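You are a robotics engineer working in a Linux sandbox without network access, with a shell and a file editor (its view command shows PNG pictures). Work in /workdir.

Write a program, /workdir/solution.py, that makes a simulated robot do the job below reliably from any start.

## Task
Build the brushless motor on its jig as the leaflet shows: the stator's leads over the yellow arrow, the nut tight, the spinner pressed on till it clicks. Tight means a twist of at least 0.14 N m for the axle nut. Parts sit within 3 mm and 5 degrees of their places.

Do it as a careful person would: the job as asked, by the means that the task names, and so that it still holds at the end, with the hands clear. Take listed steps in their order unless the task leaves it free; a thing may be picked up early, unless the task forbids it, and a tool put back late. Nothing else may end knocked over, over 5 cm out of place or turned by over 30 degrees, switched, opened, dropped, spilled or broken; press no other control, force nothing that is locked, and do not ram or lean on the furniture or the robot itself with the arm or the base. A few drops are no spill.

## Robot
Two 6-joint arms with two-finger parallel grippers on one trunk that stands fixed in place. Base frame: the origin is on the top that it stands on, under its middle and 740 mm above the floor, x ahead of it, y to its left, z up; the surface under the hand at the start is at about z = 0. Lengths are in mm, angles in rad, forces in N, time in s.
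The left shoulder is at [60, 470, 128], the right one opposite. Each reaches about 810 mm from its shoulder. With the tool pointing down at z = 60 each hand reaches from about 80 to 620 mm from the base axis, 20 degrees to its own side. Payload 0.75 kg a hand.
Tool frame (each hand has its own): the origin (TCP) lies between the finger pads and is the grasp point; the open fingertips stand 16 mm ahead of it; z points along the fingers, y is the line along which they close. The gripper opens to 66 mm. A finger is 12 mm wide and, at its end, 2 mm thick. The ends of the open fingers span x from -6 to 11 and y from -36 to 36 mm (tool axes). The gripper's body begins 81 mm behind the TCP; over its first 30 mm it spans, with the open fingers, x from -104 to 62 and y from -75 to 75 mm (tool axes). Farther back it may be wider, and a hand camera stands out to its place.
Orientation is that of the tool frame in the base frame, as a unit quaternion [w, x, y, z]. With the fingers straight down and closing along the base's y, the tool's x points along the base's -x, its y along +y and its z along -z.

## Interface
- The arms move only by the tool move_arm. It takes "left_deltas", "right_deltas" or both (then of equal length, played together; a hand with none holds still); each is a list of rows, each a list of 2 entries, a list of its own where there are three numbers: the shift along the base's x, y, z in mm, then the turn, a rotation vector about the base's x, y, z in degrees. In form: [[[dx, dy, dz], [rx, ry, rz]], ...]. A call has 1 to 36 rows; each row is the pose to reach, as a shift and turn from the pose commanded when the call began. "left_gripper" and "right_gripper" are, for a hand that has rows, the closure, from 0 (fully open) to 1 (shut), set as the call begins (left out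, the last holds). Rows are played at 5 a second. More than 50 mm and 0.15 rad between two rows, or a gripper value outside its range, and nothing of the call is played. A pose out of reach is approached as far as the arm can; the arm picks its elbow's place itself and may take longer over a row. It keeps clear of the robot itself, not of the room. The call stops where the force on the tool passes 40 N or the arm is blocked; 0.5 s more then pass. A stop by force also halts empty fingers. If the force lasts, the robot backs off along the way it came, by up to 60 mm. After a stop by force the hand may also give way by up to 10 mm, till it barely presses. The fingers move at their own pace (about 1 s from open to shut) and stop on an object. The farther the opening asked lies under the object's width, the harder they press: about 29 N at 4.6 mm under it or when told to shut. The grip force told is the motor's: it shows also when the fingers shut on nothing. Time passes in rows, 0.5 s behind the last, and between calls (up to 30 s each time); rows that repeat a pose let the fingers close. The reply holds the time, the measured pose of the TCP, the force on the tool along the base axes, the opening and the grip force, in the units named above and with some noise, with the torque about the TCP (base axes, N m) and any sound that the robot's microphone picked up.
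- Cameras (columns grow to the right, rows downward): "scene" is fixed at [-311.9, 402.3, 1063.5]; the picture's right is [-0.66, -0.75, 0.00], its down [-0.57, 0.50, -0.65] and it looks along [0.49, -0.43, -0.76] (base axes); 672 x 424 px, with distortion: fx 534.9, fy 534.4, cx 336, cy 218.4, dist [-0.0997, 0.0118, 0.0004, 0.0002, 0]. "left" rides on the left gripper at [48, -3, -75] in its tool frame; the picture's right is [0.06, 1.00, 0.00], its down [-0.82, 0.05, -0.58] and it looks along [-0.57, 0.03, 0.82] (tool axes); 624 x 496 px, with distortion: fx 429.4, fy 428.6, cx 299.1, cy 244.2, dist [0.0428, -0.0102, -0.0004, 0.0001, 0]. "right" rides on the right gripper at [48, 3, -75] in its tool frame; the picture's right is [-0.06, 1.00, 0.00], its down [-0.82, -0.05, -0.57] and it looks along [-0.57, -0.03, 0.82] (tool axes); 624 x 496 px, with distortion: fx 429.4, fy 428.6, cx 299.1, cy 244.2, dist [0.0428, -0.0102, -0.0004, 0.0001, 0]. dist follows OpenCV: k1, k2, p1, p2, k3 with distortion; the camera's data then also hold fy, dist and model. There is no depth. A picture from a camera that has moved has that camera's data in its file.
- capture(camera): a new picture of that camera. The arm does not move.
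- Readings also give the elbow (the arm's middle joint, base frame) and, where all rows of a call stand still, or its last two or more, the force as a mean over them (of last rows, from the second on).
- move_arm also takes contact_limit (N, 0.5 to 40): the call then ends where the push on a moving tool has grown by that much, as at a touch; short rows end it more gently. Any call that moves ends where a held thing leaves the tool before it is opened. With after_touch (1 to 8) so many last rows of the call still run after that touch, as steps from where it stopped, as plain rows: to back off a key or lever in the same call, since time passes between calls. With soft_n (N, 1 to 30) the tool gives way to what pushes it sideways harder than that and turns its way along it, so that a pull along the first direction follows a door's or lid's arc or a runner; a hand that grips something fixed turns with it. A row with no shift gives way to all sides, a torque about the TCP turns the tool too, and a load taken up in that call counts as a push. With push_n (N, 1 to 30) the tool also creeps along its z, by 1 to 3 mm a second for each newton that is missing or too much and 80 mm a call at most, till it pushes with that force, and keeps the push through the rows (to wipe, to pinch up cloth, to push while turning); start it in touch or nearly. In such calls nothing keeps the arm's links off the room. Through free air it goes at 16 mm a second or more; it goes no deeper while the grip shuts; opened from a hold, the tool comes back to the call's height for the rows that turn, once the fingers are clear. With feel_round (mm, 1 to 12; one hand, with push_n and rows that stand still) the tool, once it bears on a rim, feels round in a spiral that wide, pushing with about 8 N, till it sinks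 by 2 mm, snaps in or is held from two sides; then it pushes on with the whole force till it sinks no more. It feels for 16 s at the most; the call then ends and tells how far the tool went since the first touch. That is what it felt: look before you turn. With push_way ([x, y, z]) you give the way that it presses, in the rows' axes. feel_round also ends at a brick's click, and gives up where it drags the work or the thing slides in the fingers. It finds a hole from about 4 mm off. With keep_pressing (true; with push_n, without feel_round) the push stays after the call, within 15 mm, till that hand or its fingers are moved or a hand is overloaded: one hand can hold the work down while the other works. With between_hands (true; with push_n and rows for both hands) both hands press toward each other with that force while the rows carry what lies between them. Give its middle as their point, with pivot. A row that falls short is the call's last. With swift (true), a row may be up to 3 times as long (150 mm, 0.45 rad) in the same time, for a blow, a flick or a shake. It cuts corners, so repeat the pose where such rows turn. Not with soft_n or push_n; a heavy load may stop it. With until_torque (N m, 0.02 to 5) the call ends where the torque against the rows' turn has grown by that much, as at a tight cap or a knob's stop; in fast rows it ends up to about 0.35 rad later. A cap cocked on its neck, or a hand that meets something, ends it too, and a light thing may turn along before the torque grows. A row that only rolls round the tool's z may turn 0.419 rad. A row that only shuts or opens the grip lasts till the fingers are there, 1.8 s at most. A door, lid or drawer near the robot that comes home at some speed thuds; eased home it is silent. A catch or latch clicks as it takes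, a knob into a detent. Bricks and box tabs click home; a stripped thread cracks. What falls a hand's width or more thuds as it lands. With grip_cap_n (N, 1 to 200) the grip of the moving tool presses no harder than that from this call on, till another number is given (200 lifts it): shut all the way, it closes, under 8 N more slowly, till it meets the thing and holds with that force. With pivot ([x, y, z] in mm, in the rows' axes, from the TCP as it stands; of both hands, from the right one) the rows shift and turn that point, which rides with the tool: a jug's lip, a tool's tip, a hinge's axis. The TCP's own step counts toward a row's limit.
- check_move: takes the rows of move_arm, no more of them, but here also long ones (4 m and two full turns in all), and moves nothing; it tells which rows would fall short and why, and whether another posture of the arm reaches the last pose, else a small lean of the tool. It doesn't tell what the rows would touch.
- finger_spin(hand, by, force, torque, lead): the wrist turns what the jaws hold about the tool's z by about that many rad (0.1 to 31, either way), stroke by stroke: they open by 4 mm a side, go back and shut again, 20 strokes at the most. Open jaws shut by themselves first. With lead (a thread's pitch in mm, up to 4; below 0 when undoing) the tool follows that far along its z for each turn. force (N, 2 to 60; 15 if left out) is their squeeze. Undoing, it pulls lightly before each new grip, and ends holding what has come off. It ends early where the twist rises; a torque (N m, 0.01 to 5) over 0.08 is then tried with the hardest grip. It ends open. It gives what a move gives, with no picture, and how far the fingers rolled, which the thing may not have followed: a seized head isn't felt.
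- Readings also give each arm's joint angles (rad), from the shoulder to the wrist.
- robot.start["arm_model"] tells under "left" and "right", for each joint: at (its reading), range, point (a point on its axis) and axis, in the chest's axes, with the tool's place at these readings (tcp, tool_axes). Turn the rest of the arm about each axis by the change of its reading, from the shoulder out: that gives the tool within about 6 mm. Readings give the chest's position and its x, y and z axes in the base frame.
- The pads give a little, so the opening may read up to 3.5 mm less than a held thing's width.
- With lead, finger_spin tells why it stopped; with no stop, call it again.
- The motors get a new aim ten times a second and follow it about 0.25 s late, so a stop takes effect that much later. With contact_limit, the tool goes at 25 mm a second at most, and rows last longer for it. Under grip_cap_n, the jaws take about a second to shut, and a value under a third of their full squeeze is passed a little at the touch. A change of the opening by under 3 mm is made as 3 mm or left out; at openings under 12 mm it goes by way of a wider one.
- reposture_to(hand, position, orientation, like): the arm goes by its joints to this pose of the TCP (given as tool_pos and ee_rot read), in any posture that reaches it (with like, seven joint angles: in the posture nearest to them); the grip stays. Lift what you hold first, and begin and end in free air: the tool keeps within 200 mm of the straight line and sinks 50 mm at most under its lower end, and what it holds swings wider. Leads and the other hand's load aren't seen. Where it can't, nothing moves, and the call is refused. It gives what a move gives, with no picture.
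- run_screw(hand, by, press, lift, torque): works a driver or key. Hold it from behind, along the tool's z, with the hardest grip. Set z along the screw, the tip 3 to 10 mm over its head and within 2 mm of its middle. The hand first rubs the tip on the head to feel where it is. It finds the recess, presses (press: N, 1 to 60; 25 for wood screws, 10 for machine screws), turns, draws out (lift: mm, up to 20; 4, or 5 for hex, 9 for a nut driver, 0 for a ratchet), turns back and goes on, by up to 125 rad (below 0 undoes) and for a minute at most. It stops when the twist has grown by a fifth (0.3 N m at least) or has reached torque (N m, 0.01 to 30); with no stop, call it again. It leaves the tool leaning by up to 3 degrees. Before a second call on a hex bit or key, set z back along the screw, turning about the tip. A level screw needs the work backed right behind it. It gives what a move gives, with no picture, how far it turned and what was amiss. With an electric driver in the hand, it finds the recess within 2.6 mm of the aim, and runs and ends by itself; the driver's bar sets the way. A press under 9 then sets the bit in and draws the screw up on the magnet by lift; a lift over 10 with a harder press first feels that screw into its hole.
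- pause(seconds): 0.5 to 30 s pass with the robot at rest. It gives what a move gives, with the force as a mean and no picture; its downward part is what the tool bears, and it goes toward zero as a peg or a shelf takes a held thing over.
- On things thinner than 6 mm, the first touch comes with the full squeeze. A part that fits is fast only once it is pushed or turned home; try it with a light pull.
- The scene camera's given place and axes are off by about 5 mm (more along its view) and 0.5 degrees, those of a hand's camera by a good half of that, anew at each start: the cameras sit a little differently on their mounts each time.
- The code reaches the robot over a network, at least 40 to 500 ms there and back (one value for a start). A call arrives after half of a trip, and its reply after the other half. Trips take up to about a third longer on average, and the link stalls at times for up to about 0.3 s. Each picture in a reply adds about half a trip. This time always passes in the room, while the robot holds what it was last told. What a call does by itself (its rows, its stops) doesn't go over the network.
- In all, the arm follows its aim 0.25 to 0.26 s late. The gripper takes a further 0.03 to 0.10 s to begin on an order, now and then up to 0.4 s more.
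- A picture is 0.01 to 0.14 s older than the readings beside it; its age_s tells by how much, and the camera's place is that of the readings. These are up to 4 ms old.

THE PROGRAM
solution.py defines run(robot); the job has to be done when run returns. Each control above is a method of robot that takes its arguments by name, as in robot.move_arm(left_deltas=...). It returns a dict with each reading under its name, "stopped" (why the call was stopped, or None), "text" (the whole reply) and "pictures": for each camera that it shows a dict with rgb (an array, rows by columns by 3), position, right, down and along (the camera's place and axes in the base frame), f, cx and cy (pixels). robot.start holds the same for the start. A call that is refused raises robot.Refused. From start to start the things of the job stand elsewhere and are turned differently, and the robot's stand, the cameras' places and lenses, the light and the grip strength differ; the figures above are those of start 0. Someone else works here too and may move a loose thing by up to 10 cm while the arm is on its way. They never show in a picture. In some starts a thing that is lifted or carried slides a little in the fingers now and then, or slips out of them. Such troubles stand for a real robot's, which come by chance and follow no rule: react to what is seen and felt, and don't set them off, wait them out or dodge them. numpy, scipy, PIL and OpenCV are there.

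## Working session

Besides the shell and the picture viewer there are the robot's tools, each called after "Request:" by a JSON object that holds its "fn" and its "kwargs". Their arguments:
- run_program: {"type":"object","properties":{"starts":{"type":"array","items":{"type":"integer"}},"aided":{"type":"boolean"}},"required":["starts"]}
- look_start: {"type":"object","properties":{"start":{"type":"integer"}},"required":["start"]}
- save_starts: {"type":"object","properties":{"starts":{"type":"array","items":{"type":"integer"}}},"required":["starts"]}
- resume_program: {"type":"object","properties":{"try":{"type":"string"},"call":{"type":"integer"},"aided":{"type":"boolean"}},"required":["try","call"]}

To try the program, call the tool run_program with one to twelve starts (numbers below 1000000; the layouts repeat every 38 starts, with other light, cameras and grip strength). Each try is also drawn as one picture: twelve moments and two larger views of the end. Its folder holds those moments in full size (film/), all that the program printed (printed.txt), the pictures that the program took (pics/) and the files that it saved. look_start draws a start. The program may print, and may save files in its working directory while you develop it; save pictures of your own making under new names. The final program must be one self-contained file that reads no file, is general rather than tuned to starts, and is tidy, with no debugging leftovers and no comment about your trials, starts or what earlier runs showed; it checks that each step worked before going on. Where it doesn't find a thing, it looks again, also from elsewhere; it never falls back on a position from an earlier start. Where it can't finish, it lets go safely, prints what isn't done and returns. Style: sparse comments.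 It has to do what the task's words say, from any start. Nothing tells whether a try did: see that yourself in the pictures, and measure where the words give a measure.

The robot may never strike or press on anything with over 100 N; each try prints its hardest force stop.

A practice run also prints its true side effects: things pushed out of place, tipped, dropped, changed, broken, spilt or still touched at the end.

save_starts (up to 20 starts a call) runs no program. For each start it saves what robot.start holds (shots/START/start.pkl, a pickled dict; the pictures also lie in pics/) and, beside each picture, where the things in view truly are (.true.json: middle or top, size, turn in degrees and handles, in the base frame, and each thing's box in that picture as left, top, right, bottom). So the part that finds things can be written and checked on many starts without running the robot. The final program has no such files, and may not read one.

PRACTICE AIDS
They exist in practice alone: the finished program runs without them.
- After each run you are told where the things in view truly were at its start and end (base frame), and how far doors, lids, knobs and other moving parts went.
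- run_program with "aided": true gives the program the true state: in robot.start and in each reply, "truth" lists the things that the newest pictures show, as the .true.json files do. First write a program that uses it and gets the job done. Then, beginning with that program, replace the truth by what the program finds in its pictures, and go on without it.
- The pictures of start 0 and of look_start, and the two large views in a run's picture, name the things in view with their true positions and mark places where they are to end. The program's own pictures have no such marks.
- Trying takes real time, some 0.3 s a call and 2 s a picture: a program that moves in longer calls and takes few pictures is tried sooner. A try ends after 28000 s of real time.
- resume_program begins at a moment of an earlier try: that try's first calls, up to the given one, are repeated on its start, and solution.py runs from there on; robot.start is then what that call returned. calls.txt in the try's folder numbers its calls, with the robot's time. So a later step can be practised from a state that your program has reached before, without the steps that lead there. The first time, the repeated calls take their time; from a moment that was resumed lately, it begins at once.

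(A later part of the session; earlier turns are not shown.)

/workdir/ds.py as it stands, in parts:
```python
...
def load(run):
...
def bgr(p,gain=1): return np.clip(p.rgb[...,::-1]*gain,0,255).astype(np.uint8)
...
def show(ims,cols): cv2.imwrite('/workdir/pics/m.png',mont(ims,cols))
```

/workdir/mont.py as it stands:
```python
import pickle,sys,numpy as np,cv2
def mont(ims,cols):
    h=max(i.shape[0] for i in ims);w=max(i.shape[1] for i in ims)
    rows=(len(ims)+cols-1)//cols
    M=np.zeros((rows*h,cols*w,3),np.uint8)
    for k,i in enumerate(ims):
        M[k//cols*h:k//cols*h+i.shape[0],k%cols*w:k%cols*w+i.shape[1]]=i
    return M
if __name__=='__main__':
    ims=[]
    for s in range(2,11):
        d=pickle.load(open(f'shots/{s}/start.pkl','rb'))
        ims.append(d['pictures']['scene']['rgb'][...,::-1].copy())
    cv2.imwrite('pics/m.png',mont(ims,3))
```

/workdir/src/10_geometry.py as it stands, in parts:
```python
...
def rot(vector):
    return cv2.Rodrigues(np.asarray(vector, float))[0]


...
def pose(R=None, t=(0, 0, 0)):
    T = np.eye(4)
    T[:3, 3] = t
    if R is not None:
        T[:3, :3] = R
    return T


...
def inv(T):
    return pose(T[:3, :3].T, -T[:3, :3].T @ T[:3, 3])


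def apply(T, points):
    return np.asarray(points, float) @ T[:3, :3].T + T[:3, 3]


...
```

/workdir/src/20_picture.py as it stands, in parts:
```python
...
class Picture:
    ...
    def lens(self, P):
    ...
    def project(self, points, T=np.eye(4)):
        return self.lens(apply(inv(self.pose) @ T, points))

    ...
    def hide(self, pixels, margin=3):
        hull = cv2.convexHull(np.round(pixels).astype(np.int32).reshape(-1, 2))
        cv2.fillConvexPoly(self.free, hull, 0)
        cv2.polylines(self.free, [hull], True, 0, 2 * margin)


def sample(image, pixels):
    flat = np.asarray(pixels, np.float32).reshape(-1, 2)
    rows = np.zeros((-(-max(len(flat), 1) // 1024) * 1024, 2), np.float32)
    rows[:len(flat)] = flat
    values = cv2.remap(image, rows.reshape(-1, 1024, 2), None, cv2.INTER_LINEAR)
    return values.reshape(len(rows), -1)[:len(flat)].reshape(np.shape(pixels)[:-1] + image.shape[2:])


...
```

```bash
cd /workdir && for s in 11 35 1 9; do echo "#### $s"; sed -n '/=====/,$p' runs/012_start$s/dev.txt | grep -v '^ \|Traceback' | tail -24 | cut -c1-200; done
```

```text
#### 11
[195] grasps [(0.4, 7, 31), (0.4, 7, 31), (0.4, 7, 31), (0.4, 7, 31), (0.4, 7, 31), (0.4, 7, 31), (0.4, 7, 31), (0.5, 8, 31), (0.5, 7, 31), (0.5, 7, 31), (0.8, 15, 31), (0.8, 15, 31)]
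[198] travel right [382.9  15.8  76.9] 3 True [ 0.9 -1.4 -1.9] None
[199] take spacer 40 0.89 [-0.1 -0.6 -0.3 -0.0 -0.0  0.0] truth [ 0.9 -1.2  2. ] T0/0
[201] take spacer 42 0.93 [-0.1  0.0 -0.4  0.2  0.1 -0.0] truth [ 0.8 -1.2  1.6] T0/0
[208] settled True [-0.6  0.2 -0.4 -0.0 -0.4  0.1] [ 0.0 -0.6  1.9]
[209] gripped 13.9 32.9 [-0.1  0.3 -0.3 -0.1 -0.4  0.1] [-3.5 -3.7  1.8]
[211] hold spacer 13.9 27 1.0 [-0.0  0.5  0.0  1.0 -0.5  0.0] truth [ 0.2 -1.9  1.8] T1/0
[213] travel right [ 331.1 -148.5  119.6] 10 True [-0.8 -2.2  2.5] None
[214] hold spacer 13.9 26 0.96 [-0.0  0.0  0.0  0.6 -0.2  0.0] truth [-0.3 -1.2  2.2] T1/0
[214] jig 71 0.99 [ 0.3 -0.2 -0.6 -0.1  0.0  0.1]
[214] miss [-0.7 -3.4 12.4  1.2 -0.6 -0.2]
[222] hold spacer 13.9 25 0.93 [ 0.2  0.2 -0.3  0.2 -0.3  0.0] truth [-0.2 -1.   1.6] T0/2
[222] jig 68 1.0 [ 0.3 -0.3 -0.6 -0.1  0.0  0.1]
[222] miss [ 0.4  0.2 -0.3  0.1 -0.1 -0.3]
[223] down 31.74 True [-0.1 -0.7 31.5 -0.0 -0.1  0.1] [0.4 0.3 3.4] 13.9 None
[224] down 24.74 True [-0.3 -0.3 25.4 -0.0  0.0  0.1] [ 0.3 -0.2  3.2] 13.9 None
[225] down 17.74 True [-0.2 -0.7 17.8 -0.2  0.1  0.0] [ 0.2 -0.1  4.1] 13.9 None
[226] down 10.74 True [-0.6 -0.6 10.2 -0.3  0.2  0.0] [-1.0 -1.1  4.9] 13.9 None
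[227] down 3.74 True [-0.4 -0.6  3.8 -0.3  0.2 -0.0] [-1.9 -1.8  4.4] 13.9 None
[228] down 0.24 True [-0.2 -0.5  2.7  0.2 -0.1 -0.0] [-2.3 -2.7 14.2] 13.9 None
[229] hold spacer 13.9 11 0.44 [-0.3 -0.8  2.4 -0.0  0.0 -0.0] truth [-0.5 -1.3  3.6] T0/1
<run_path>.Trouble: the spacer has turned in the hand

[229] time 322.59 16.96
#### 35
[123] shift right False 5 []
[123] shift right True 20 []
[123] shift left False 5 [(0.0, 0, 61), (0.0, 0, 61), (0.1, 0, 61), (0.1, 0, 61), (0.2, 7, 61), (0.2, 8, 61), (0.2, 7, 61), (0.2, 8, 61), (0.2, 8, 61), (0.3, 7, 61), (0.3, 8, 61), (0.4, 7, 61)]
[126] travel right [ 330.0 -450.0  260.0] 25 True [-8.8  1.8  2.4] None
[128] travel left [271.1  -4.7 248.9] 21 True [ 0.8 -1.0 -3.6] None
[129] cal left 159 0.89 [  5.8 -16.7   6.8  -0.4  -2.6  -1.2]
[131] travel left [239.0 -53.0 185.5] 4 True [-0.8 -0.3 -6.8] None
[132] cal left 139 0.95 [-0.1  0.1 -3.5 -0.1  0.0 -0.2]
[134] travel left [322.9 -17.2 185.5] 8 True [ 2.4 -0.5  2.3] None
[135] cal left 161 0.93 [ 0.9 -0.9 -0.7 -0.0 -0.7  0.2]
[137] travel left [276.8 -25.3 139.1] 5 True [-1.4 -0.2 -5.5] None
[138] cal left 131 0.8 [-0.9  2.2  1.4  0.1 -0.0 -0.2]
[140] travel left [293.9 -64.8 166.6] 4 True [ 1.1 -1.2  3.9] None
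[141] cal left 162 0.92 [-0.3  0.5  0.9  0.0  0.1 -0.0]
[141] flaws [ -6.9  15.0  -3.6  29.8  39.0  25.5  -0.0 -11.1  -0.8  -3.7   4.2  -0.0] [-0.3 -0.3 -0.3] [-1.7 -4.3 -2.8] [ 7.9  7.0 -0.5 -0.0  0.0] [ 3.0  0.5  0.8 -0.2 -0.1  0.3] [-0.9 -1.7  0.2]
[144] travel left [423.9 106.7  70.4] 11 True [-0.4  4.2 -2.4] None
[145] take stator 91 1.0 [ 0.4 -0.9 -2.4 -0.0  1.4 -0.1] truth [ 0.8  1.  -2.8] T2/0
[147] take stator 91 0.99 [ 0.3  0.0  0.5 -0.0  0.1 -0.0] truth [ 0.6  1.3 -2.4] T2/0
[161] settled False [-1.5 -0.5 -4.6 -0.0 -1.0  0.0] [-15.2  17.5  31.5]
[162] gripped 45.2 32.8 [-2.1 -3.7  0.8  0.2 -0.9 -1.2] [ 4.2 -4.7  4.8]
[164] hold stator 45.2 13 0.16 [ 0.0 -0.6 -1.0 -3.8  1.3  1.1] truth [ 0.9  6.5 -4.2] T5/0
<run_path>.Trouble: the stator has turned in the hand

[164] time 263.71 17.4
#### 1
[119] ===== stator
[122] travel right [155.1   8.1  96.0] 26 True [-6.9  1.5 -0.1] None
[123] locate stator 72 1.0 [ 1.   4.1 -0.3] T1/0
[123] grasps [(2.6, 30, 61), (3.1, 30, 61), (4.3, 30, 55), (6.6, 30, 61)]
[126] travel right [146.7  62.6  51.7] 24 True [-0.9  0.0 -1.0] None
[127] take stator 88 0.99 [-1.2  2.4 -0.0  0.3  0.4  0.2] truth [ 0.6  1.5 -0.5] T0/0
[129] take stator 84 0.94 [-0.1  0.1  0.5  0.3 -0.5 -0.0] truth [0.8 1.3 0.1] T1/0
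[143] settled False [-0.1  1.6 -8.0 -1.6 -0.4  0.3] [  3.0 -18.9  33.4]
[144] gripped 43.9 31.5 [ 5.9  4.1  4.5 -0.6  0.2  1.3] [-0.5  0.3 -1.6]
[146] hold stator 43.9 6 0.07 [ 1.5  1.3  1.0 -0.1 -1.3 -3.7] truth [14.7 -2.3  1.6] T1/0
<run_path>.Trouble: the stator has turned in the hand

[146] time 195.22 9.18
#### 9
[119] ===== stator
[122] travel right [294.3  95.2 101.2] 28 True [-7.1  4.3  1.8] None
[123] locate stator 76 0.86 [ 1.6  0.1 -0.4] T26/27
[123] grasps []
[123] shift right False 5 []
[123] shift right True 26 []
[123] shift left False 5 [(1.6, 11, 61), (1.6, 11, 61), (1.8, 4, 61), (1.9, 11, 61), (1.9, 3, 61), (2.1, 6, 61), (2.3, 6, 61), (2.4, 5, 61), (2.6, 7, 61), (3.1, 12, 61), (3.1, 12, 61), (3.4, 13, 61)]
[126] travel right [ 330.0 -450.0  260.0] 27 True [-3.0 -3.7  0.7] None
[128] travel left [269.1  -2.6 248.2] 21 True [-4.0 -5.9 -5.1] None
[129] cal left 139 0.86 [-26.3  -1.7   0.7  -0.7   4.5  -3.7]
[131] travel left [243.1 -50.7 185.2] 4 True [-5.2  2.2 -7.3] None
[132] cal left 141 0.96 [-0.4 -2.3  0.4 -0.2  0.0 -0.5]
[134] travel left [327.5 -18.1 185.2] 8 True [1.9 0.2 0.3] None
[135] cal left 160 0.92 [-0.2  2.3 -1.7  0.2 -0.1  0.0]
[137] travel left [281.4 -24.6 139.0] 5 True [-4.4  3.0 -3.4] None
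[138] cal left 126 0.78 [-1.5  2.3 -0.0  0.2  0.2 -0.2]
[140] travel left [298.6 -63.9 166.2] 4 True [ 2.0 -1.3  2.1] None
[141] cal left 160 0.91 [-0.1  1.3  1.4  0.2  0.3 -0.1]
[141] flaws [ 10.9  -2.1  16.6 -69.5 -17.7  57.8   0.0  -0.4  -6.2 -13.2  -5.8   0.0] [-0.1 -0.1  0.2] [-6.2 12.2  7.7] [-9.4 -6.8 -1.2  0.0 -0.0] [-2.2 -2.5 -2.0  0.5 -1.0 -0.0] [ 1.4 -0.3 -0.2]
[144] travel left [313.5 158.2  67.9] 13 True [-2.3  5.5  2.4] None
[145] take stator 33 0.36 [ 1.5 -0.5 -3.1 -2.8  1.3 -3.7] truth [ 0.2 -1.  -3.8] T23/27
<run_path>.Trouble: the stator is not where it was

[145] time 187.06 16.0
```

```bash
cd /workdir && python3 fv.py 3 1 012_start35:145 147 164 012_start1:129 146 012_start9:123 145 012_start11:222 229
```

```text
(no output)
```

View /workdir/pics/m.png

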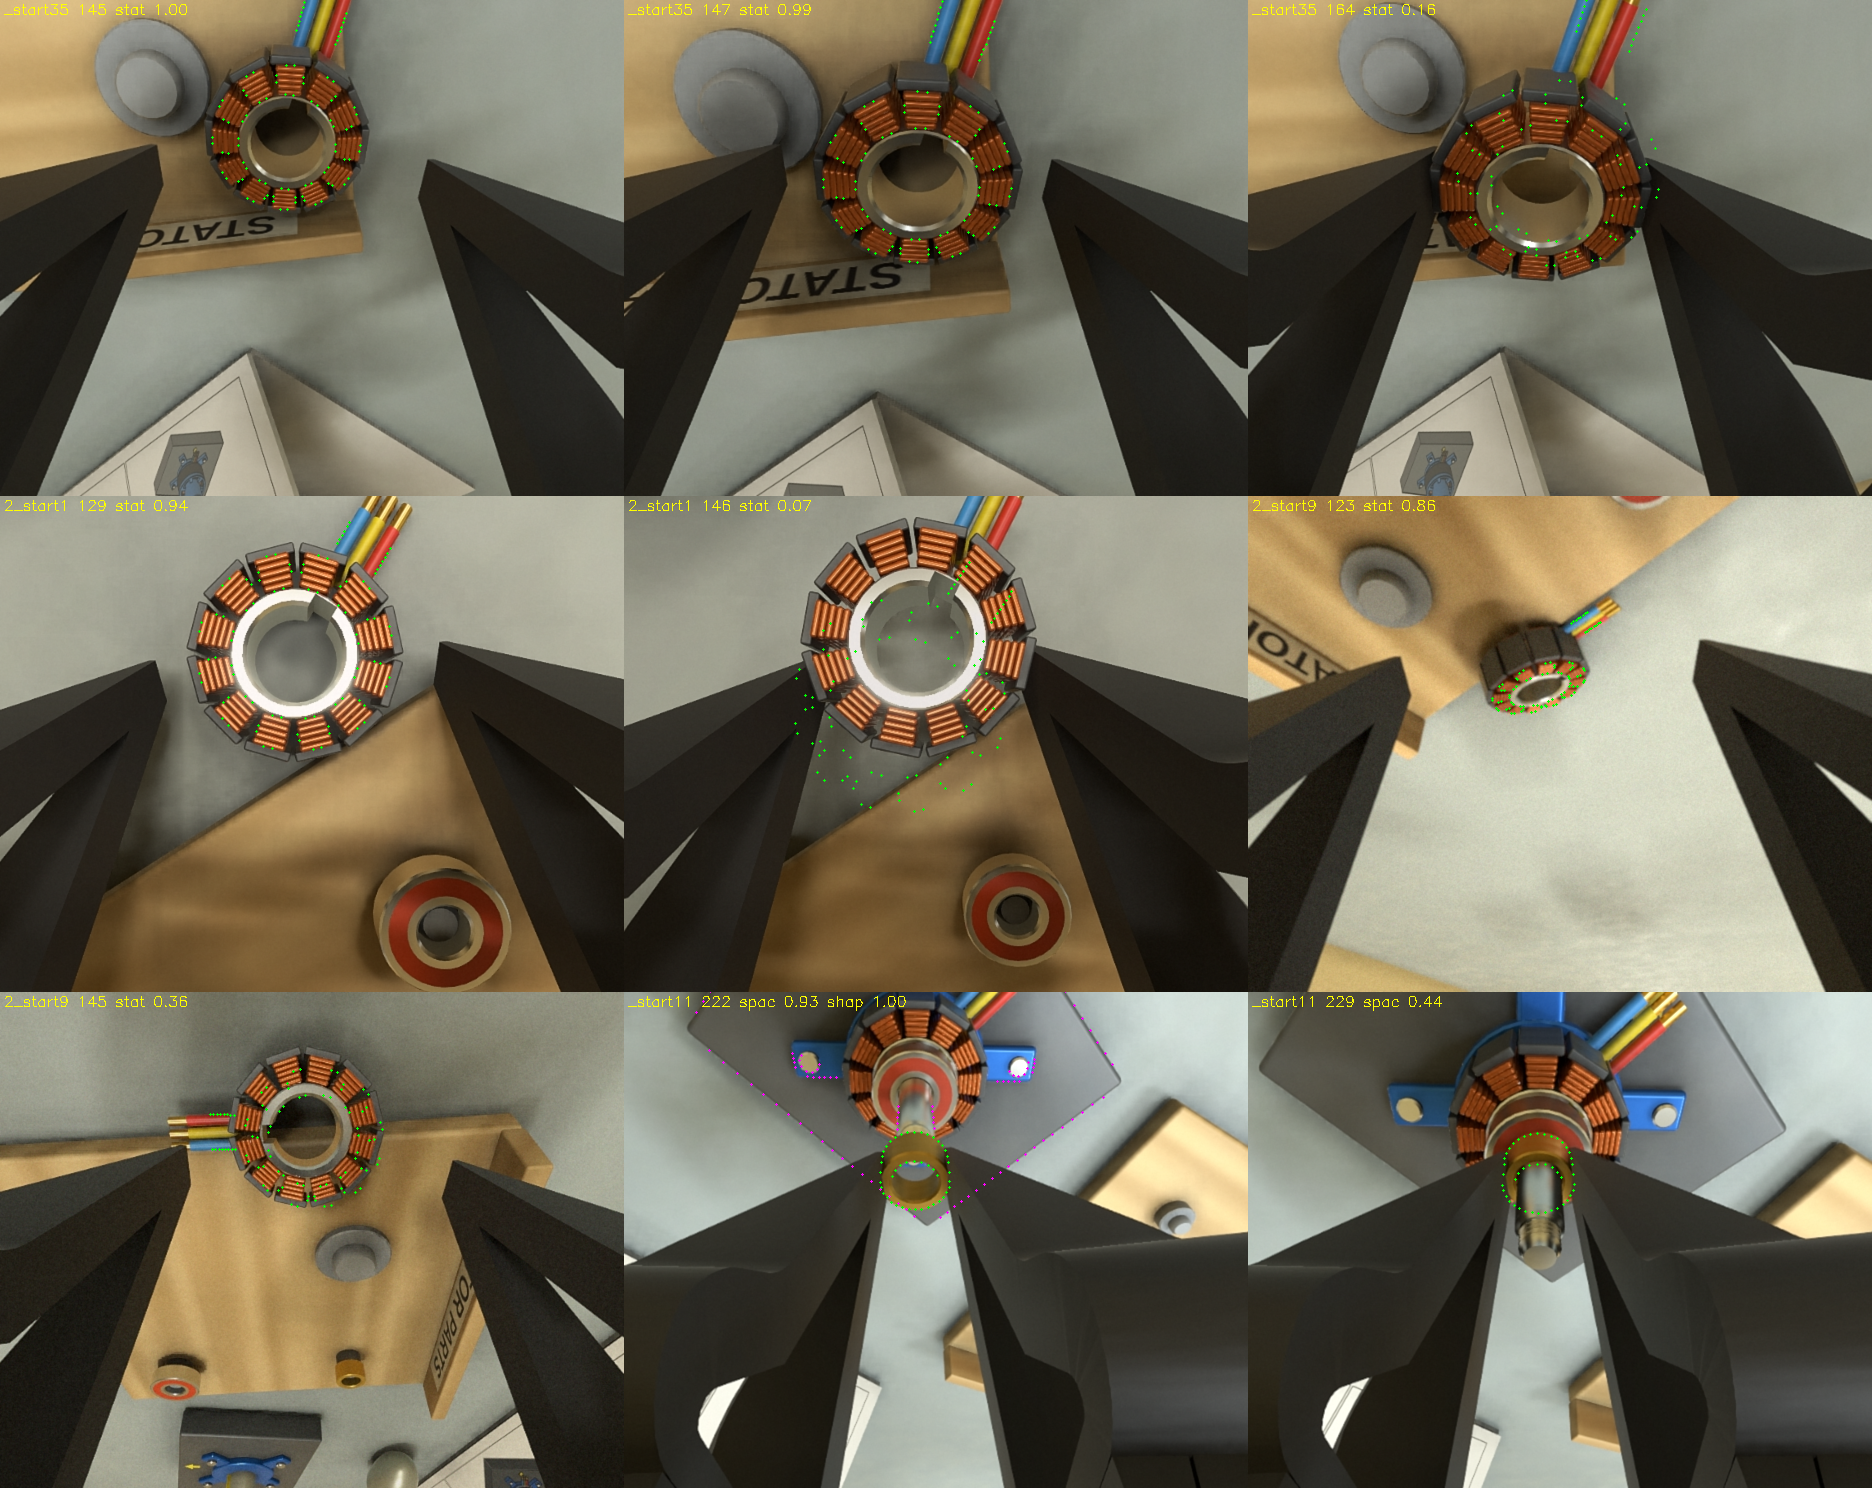

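```bash
cd /workdir && cat >> ds.py <<'E'
def shots(run,lo=0,hi=10**9):
    """Pictures (with calibrated pose and finger mask) of a run, by call number."""
    d=pickle.load(open(f'/workdir/runs/{run}/log.pkl','rb')); L={l[0]:l for l in d['log']}; out=[]
    if lo=='survey': lo,hi=d['survey']
    for n,side,P,w,seat,q in d['shots']:
        if lo<=n<=hi:
            data=dict(L[n][3]['pictures'][side]); data['rgb']=cv2.imdecode(data['rgb'],1); p=Picture(data); p.pose=P; p.n=n; p.side=side; p.seat=seat; p.width=w; p.run=run
            corners=np.array([[8.7,0,16],[-1.4,0,16],[8.7,1.5,16],[-12.5,0,-50],[20,20,-35],[20,70,-35],[-12.5,70,-50]])+Y*w/2
            for s in(-1,1): p.hide(p.lens(apply(inv(seat),corners*[1,s,1])))
            p.truth=([l[3]['truth'] for l in d['log'] if l[0]<=n and 'truth' in l[3]] or [None])[-1]; out.append(p)
    return out,d
def scene_of(d,k=0):
    data=dict([l[3]['pictures']['scene'] for l in d['log'] if 'scene' in l[3].get('pictures',{})][k]); data['rgb']=cv2.imdecode(data['rgb'],1); return Picture(data)
E
cat > b1.py <<'E'
from ds import *
P,d=shots('012_start9','survey'); print(len(P))
show([cv2.resize(bgr(p),None,fx=.6,fy=.6,interpolation=cv2.INTER_AREA) for p in P],5)
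E
python3 b1.py
```

```text
20
```

View /workdir/pics/m.png

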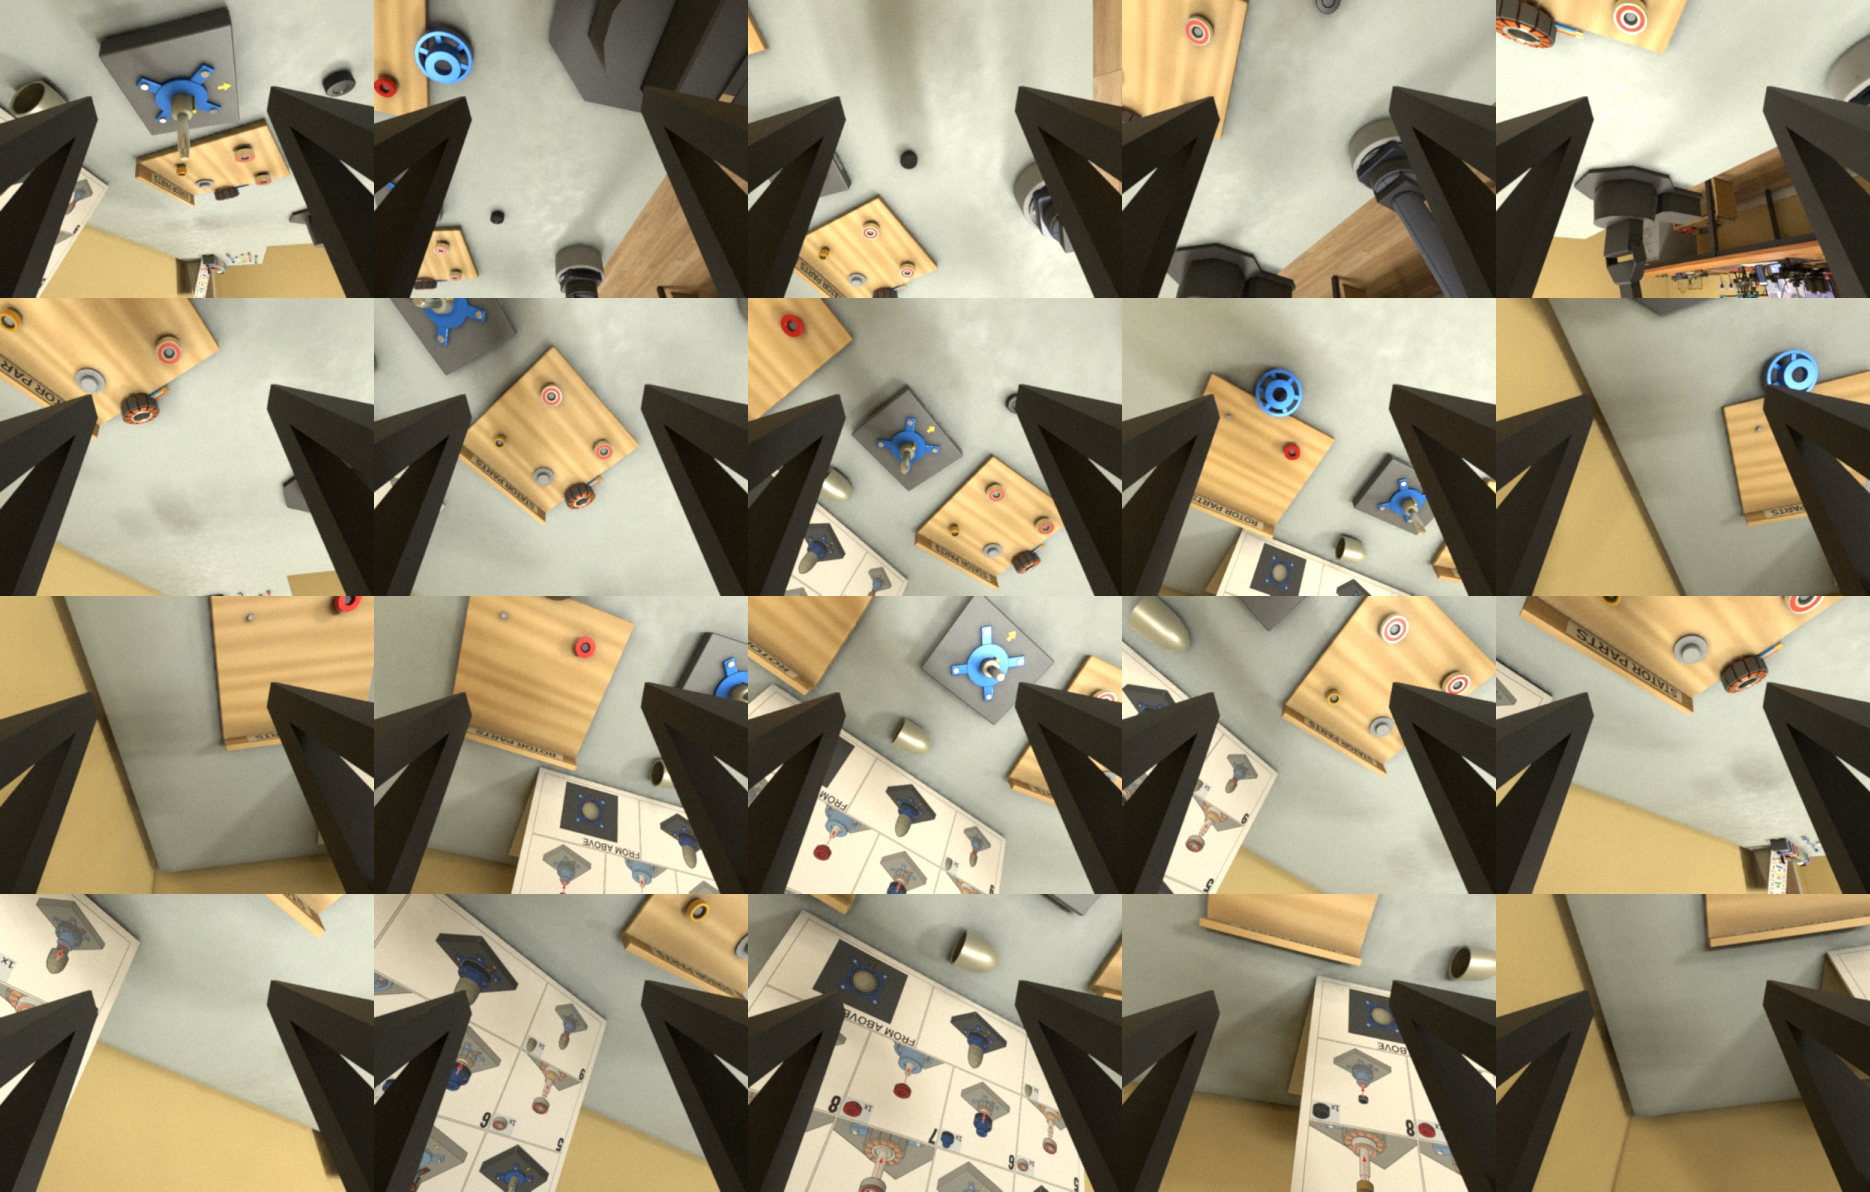

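```bash
cd /workdir && cat > b2.py <<'E'
from ds import *
ims=[]
def plan(p,U,z,sc=2.6):
    g=np.arange(-115,115,1/sc); G=np.stack(np.broadcast_arrays(g[None,:],-g[:,None],float(z)),-1)
    im=np.clip(sample(p.rgb,p.project(G,U))[...,::-1],0,255).astype(np.uint8).copy(); u=lambda x,y:(int((x+115)*sc),int((115-y)*sc))
    for x in(-90,-80,80,90):
        for y in range(-100,101,10): cv2.circle(im,u(x,y),1,(255,0,255),-1)
    for y in(-95,75,85,95):
        for x in range(-100,101,10): cv2.circle(im,u(x,y),1,(255,0,0),-1)
    e=apply(inv(U),p.eye); cv2.putText(im,f'z{z} eye {e.round()}',(3,14),0,.5,(0,255,255),1); return im
P,d=shots('012_start9','survey')
for t in d['things']:
    if 'board' in t['name']:
        U=pose(rot(Z*np.radians(t['yaw'])),[*t['centre'][:2],0]); print(t)
        if 'stator' in t['name']: ims+=[plan(P[6],U,12),plan(P[6],U,34),plan(P[13],U,34)]
        else: ims+=[plan(P[11],U,12),plan(P[11],U,34),plan(P[18],U,34)]
show(ims,3)
E
python3 b2.py
```

```text
{'name': 'rotor parts board', 'centre': [386.0, -385.0, 17.0], 'size': [180.0, 190.0, 34.0], 'yaw': -93.0, 'tilt': 0, 'foot_top_z': [0.0, 34.0]}
{'name': 'stator parts board', 'centre': [319.0, 52.0, 17.0], 'size': [180.0, 190.0, 34.0], 'yaw': -75.0, 'tilt': 0, 'foot_top_z': [0.0, 34.0]}
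```

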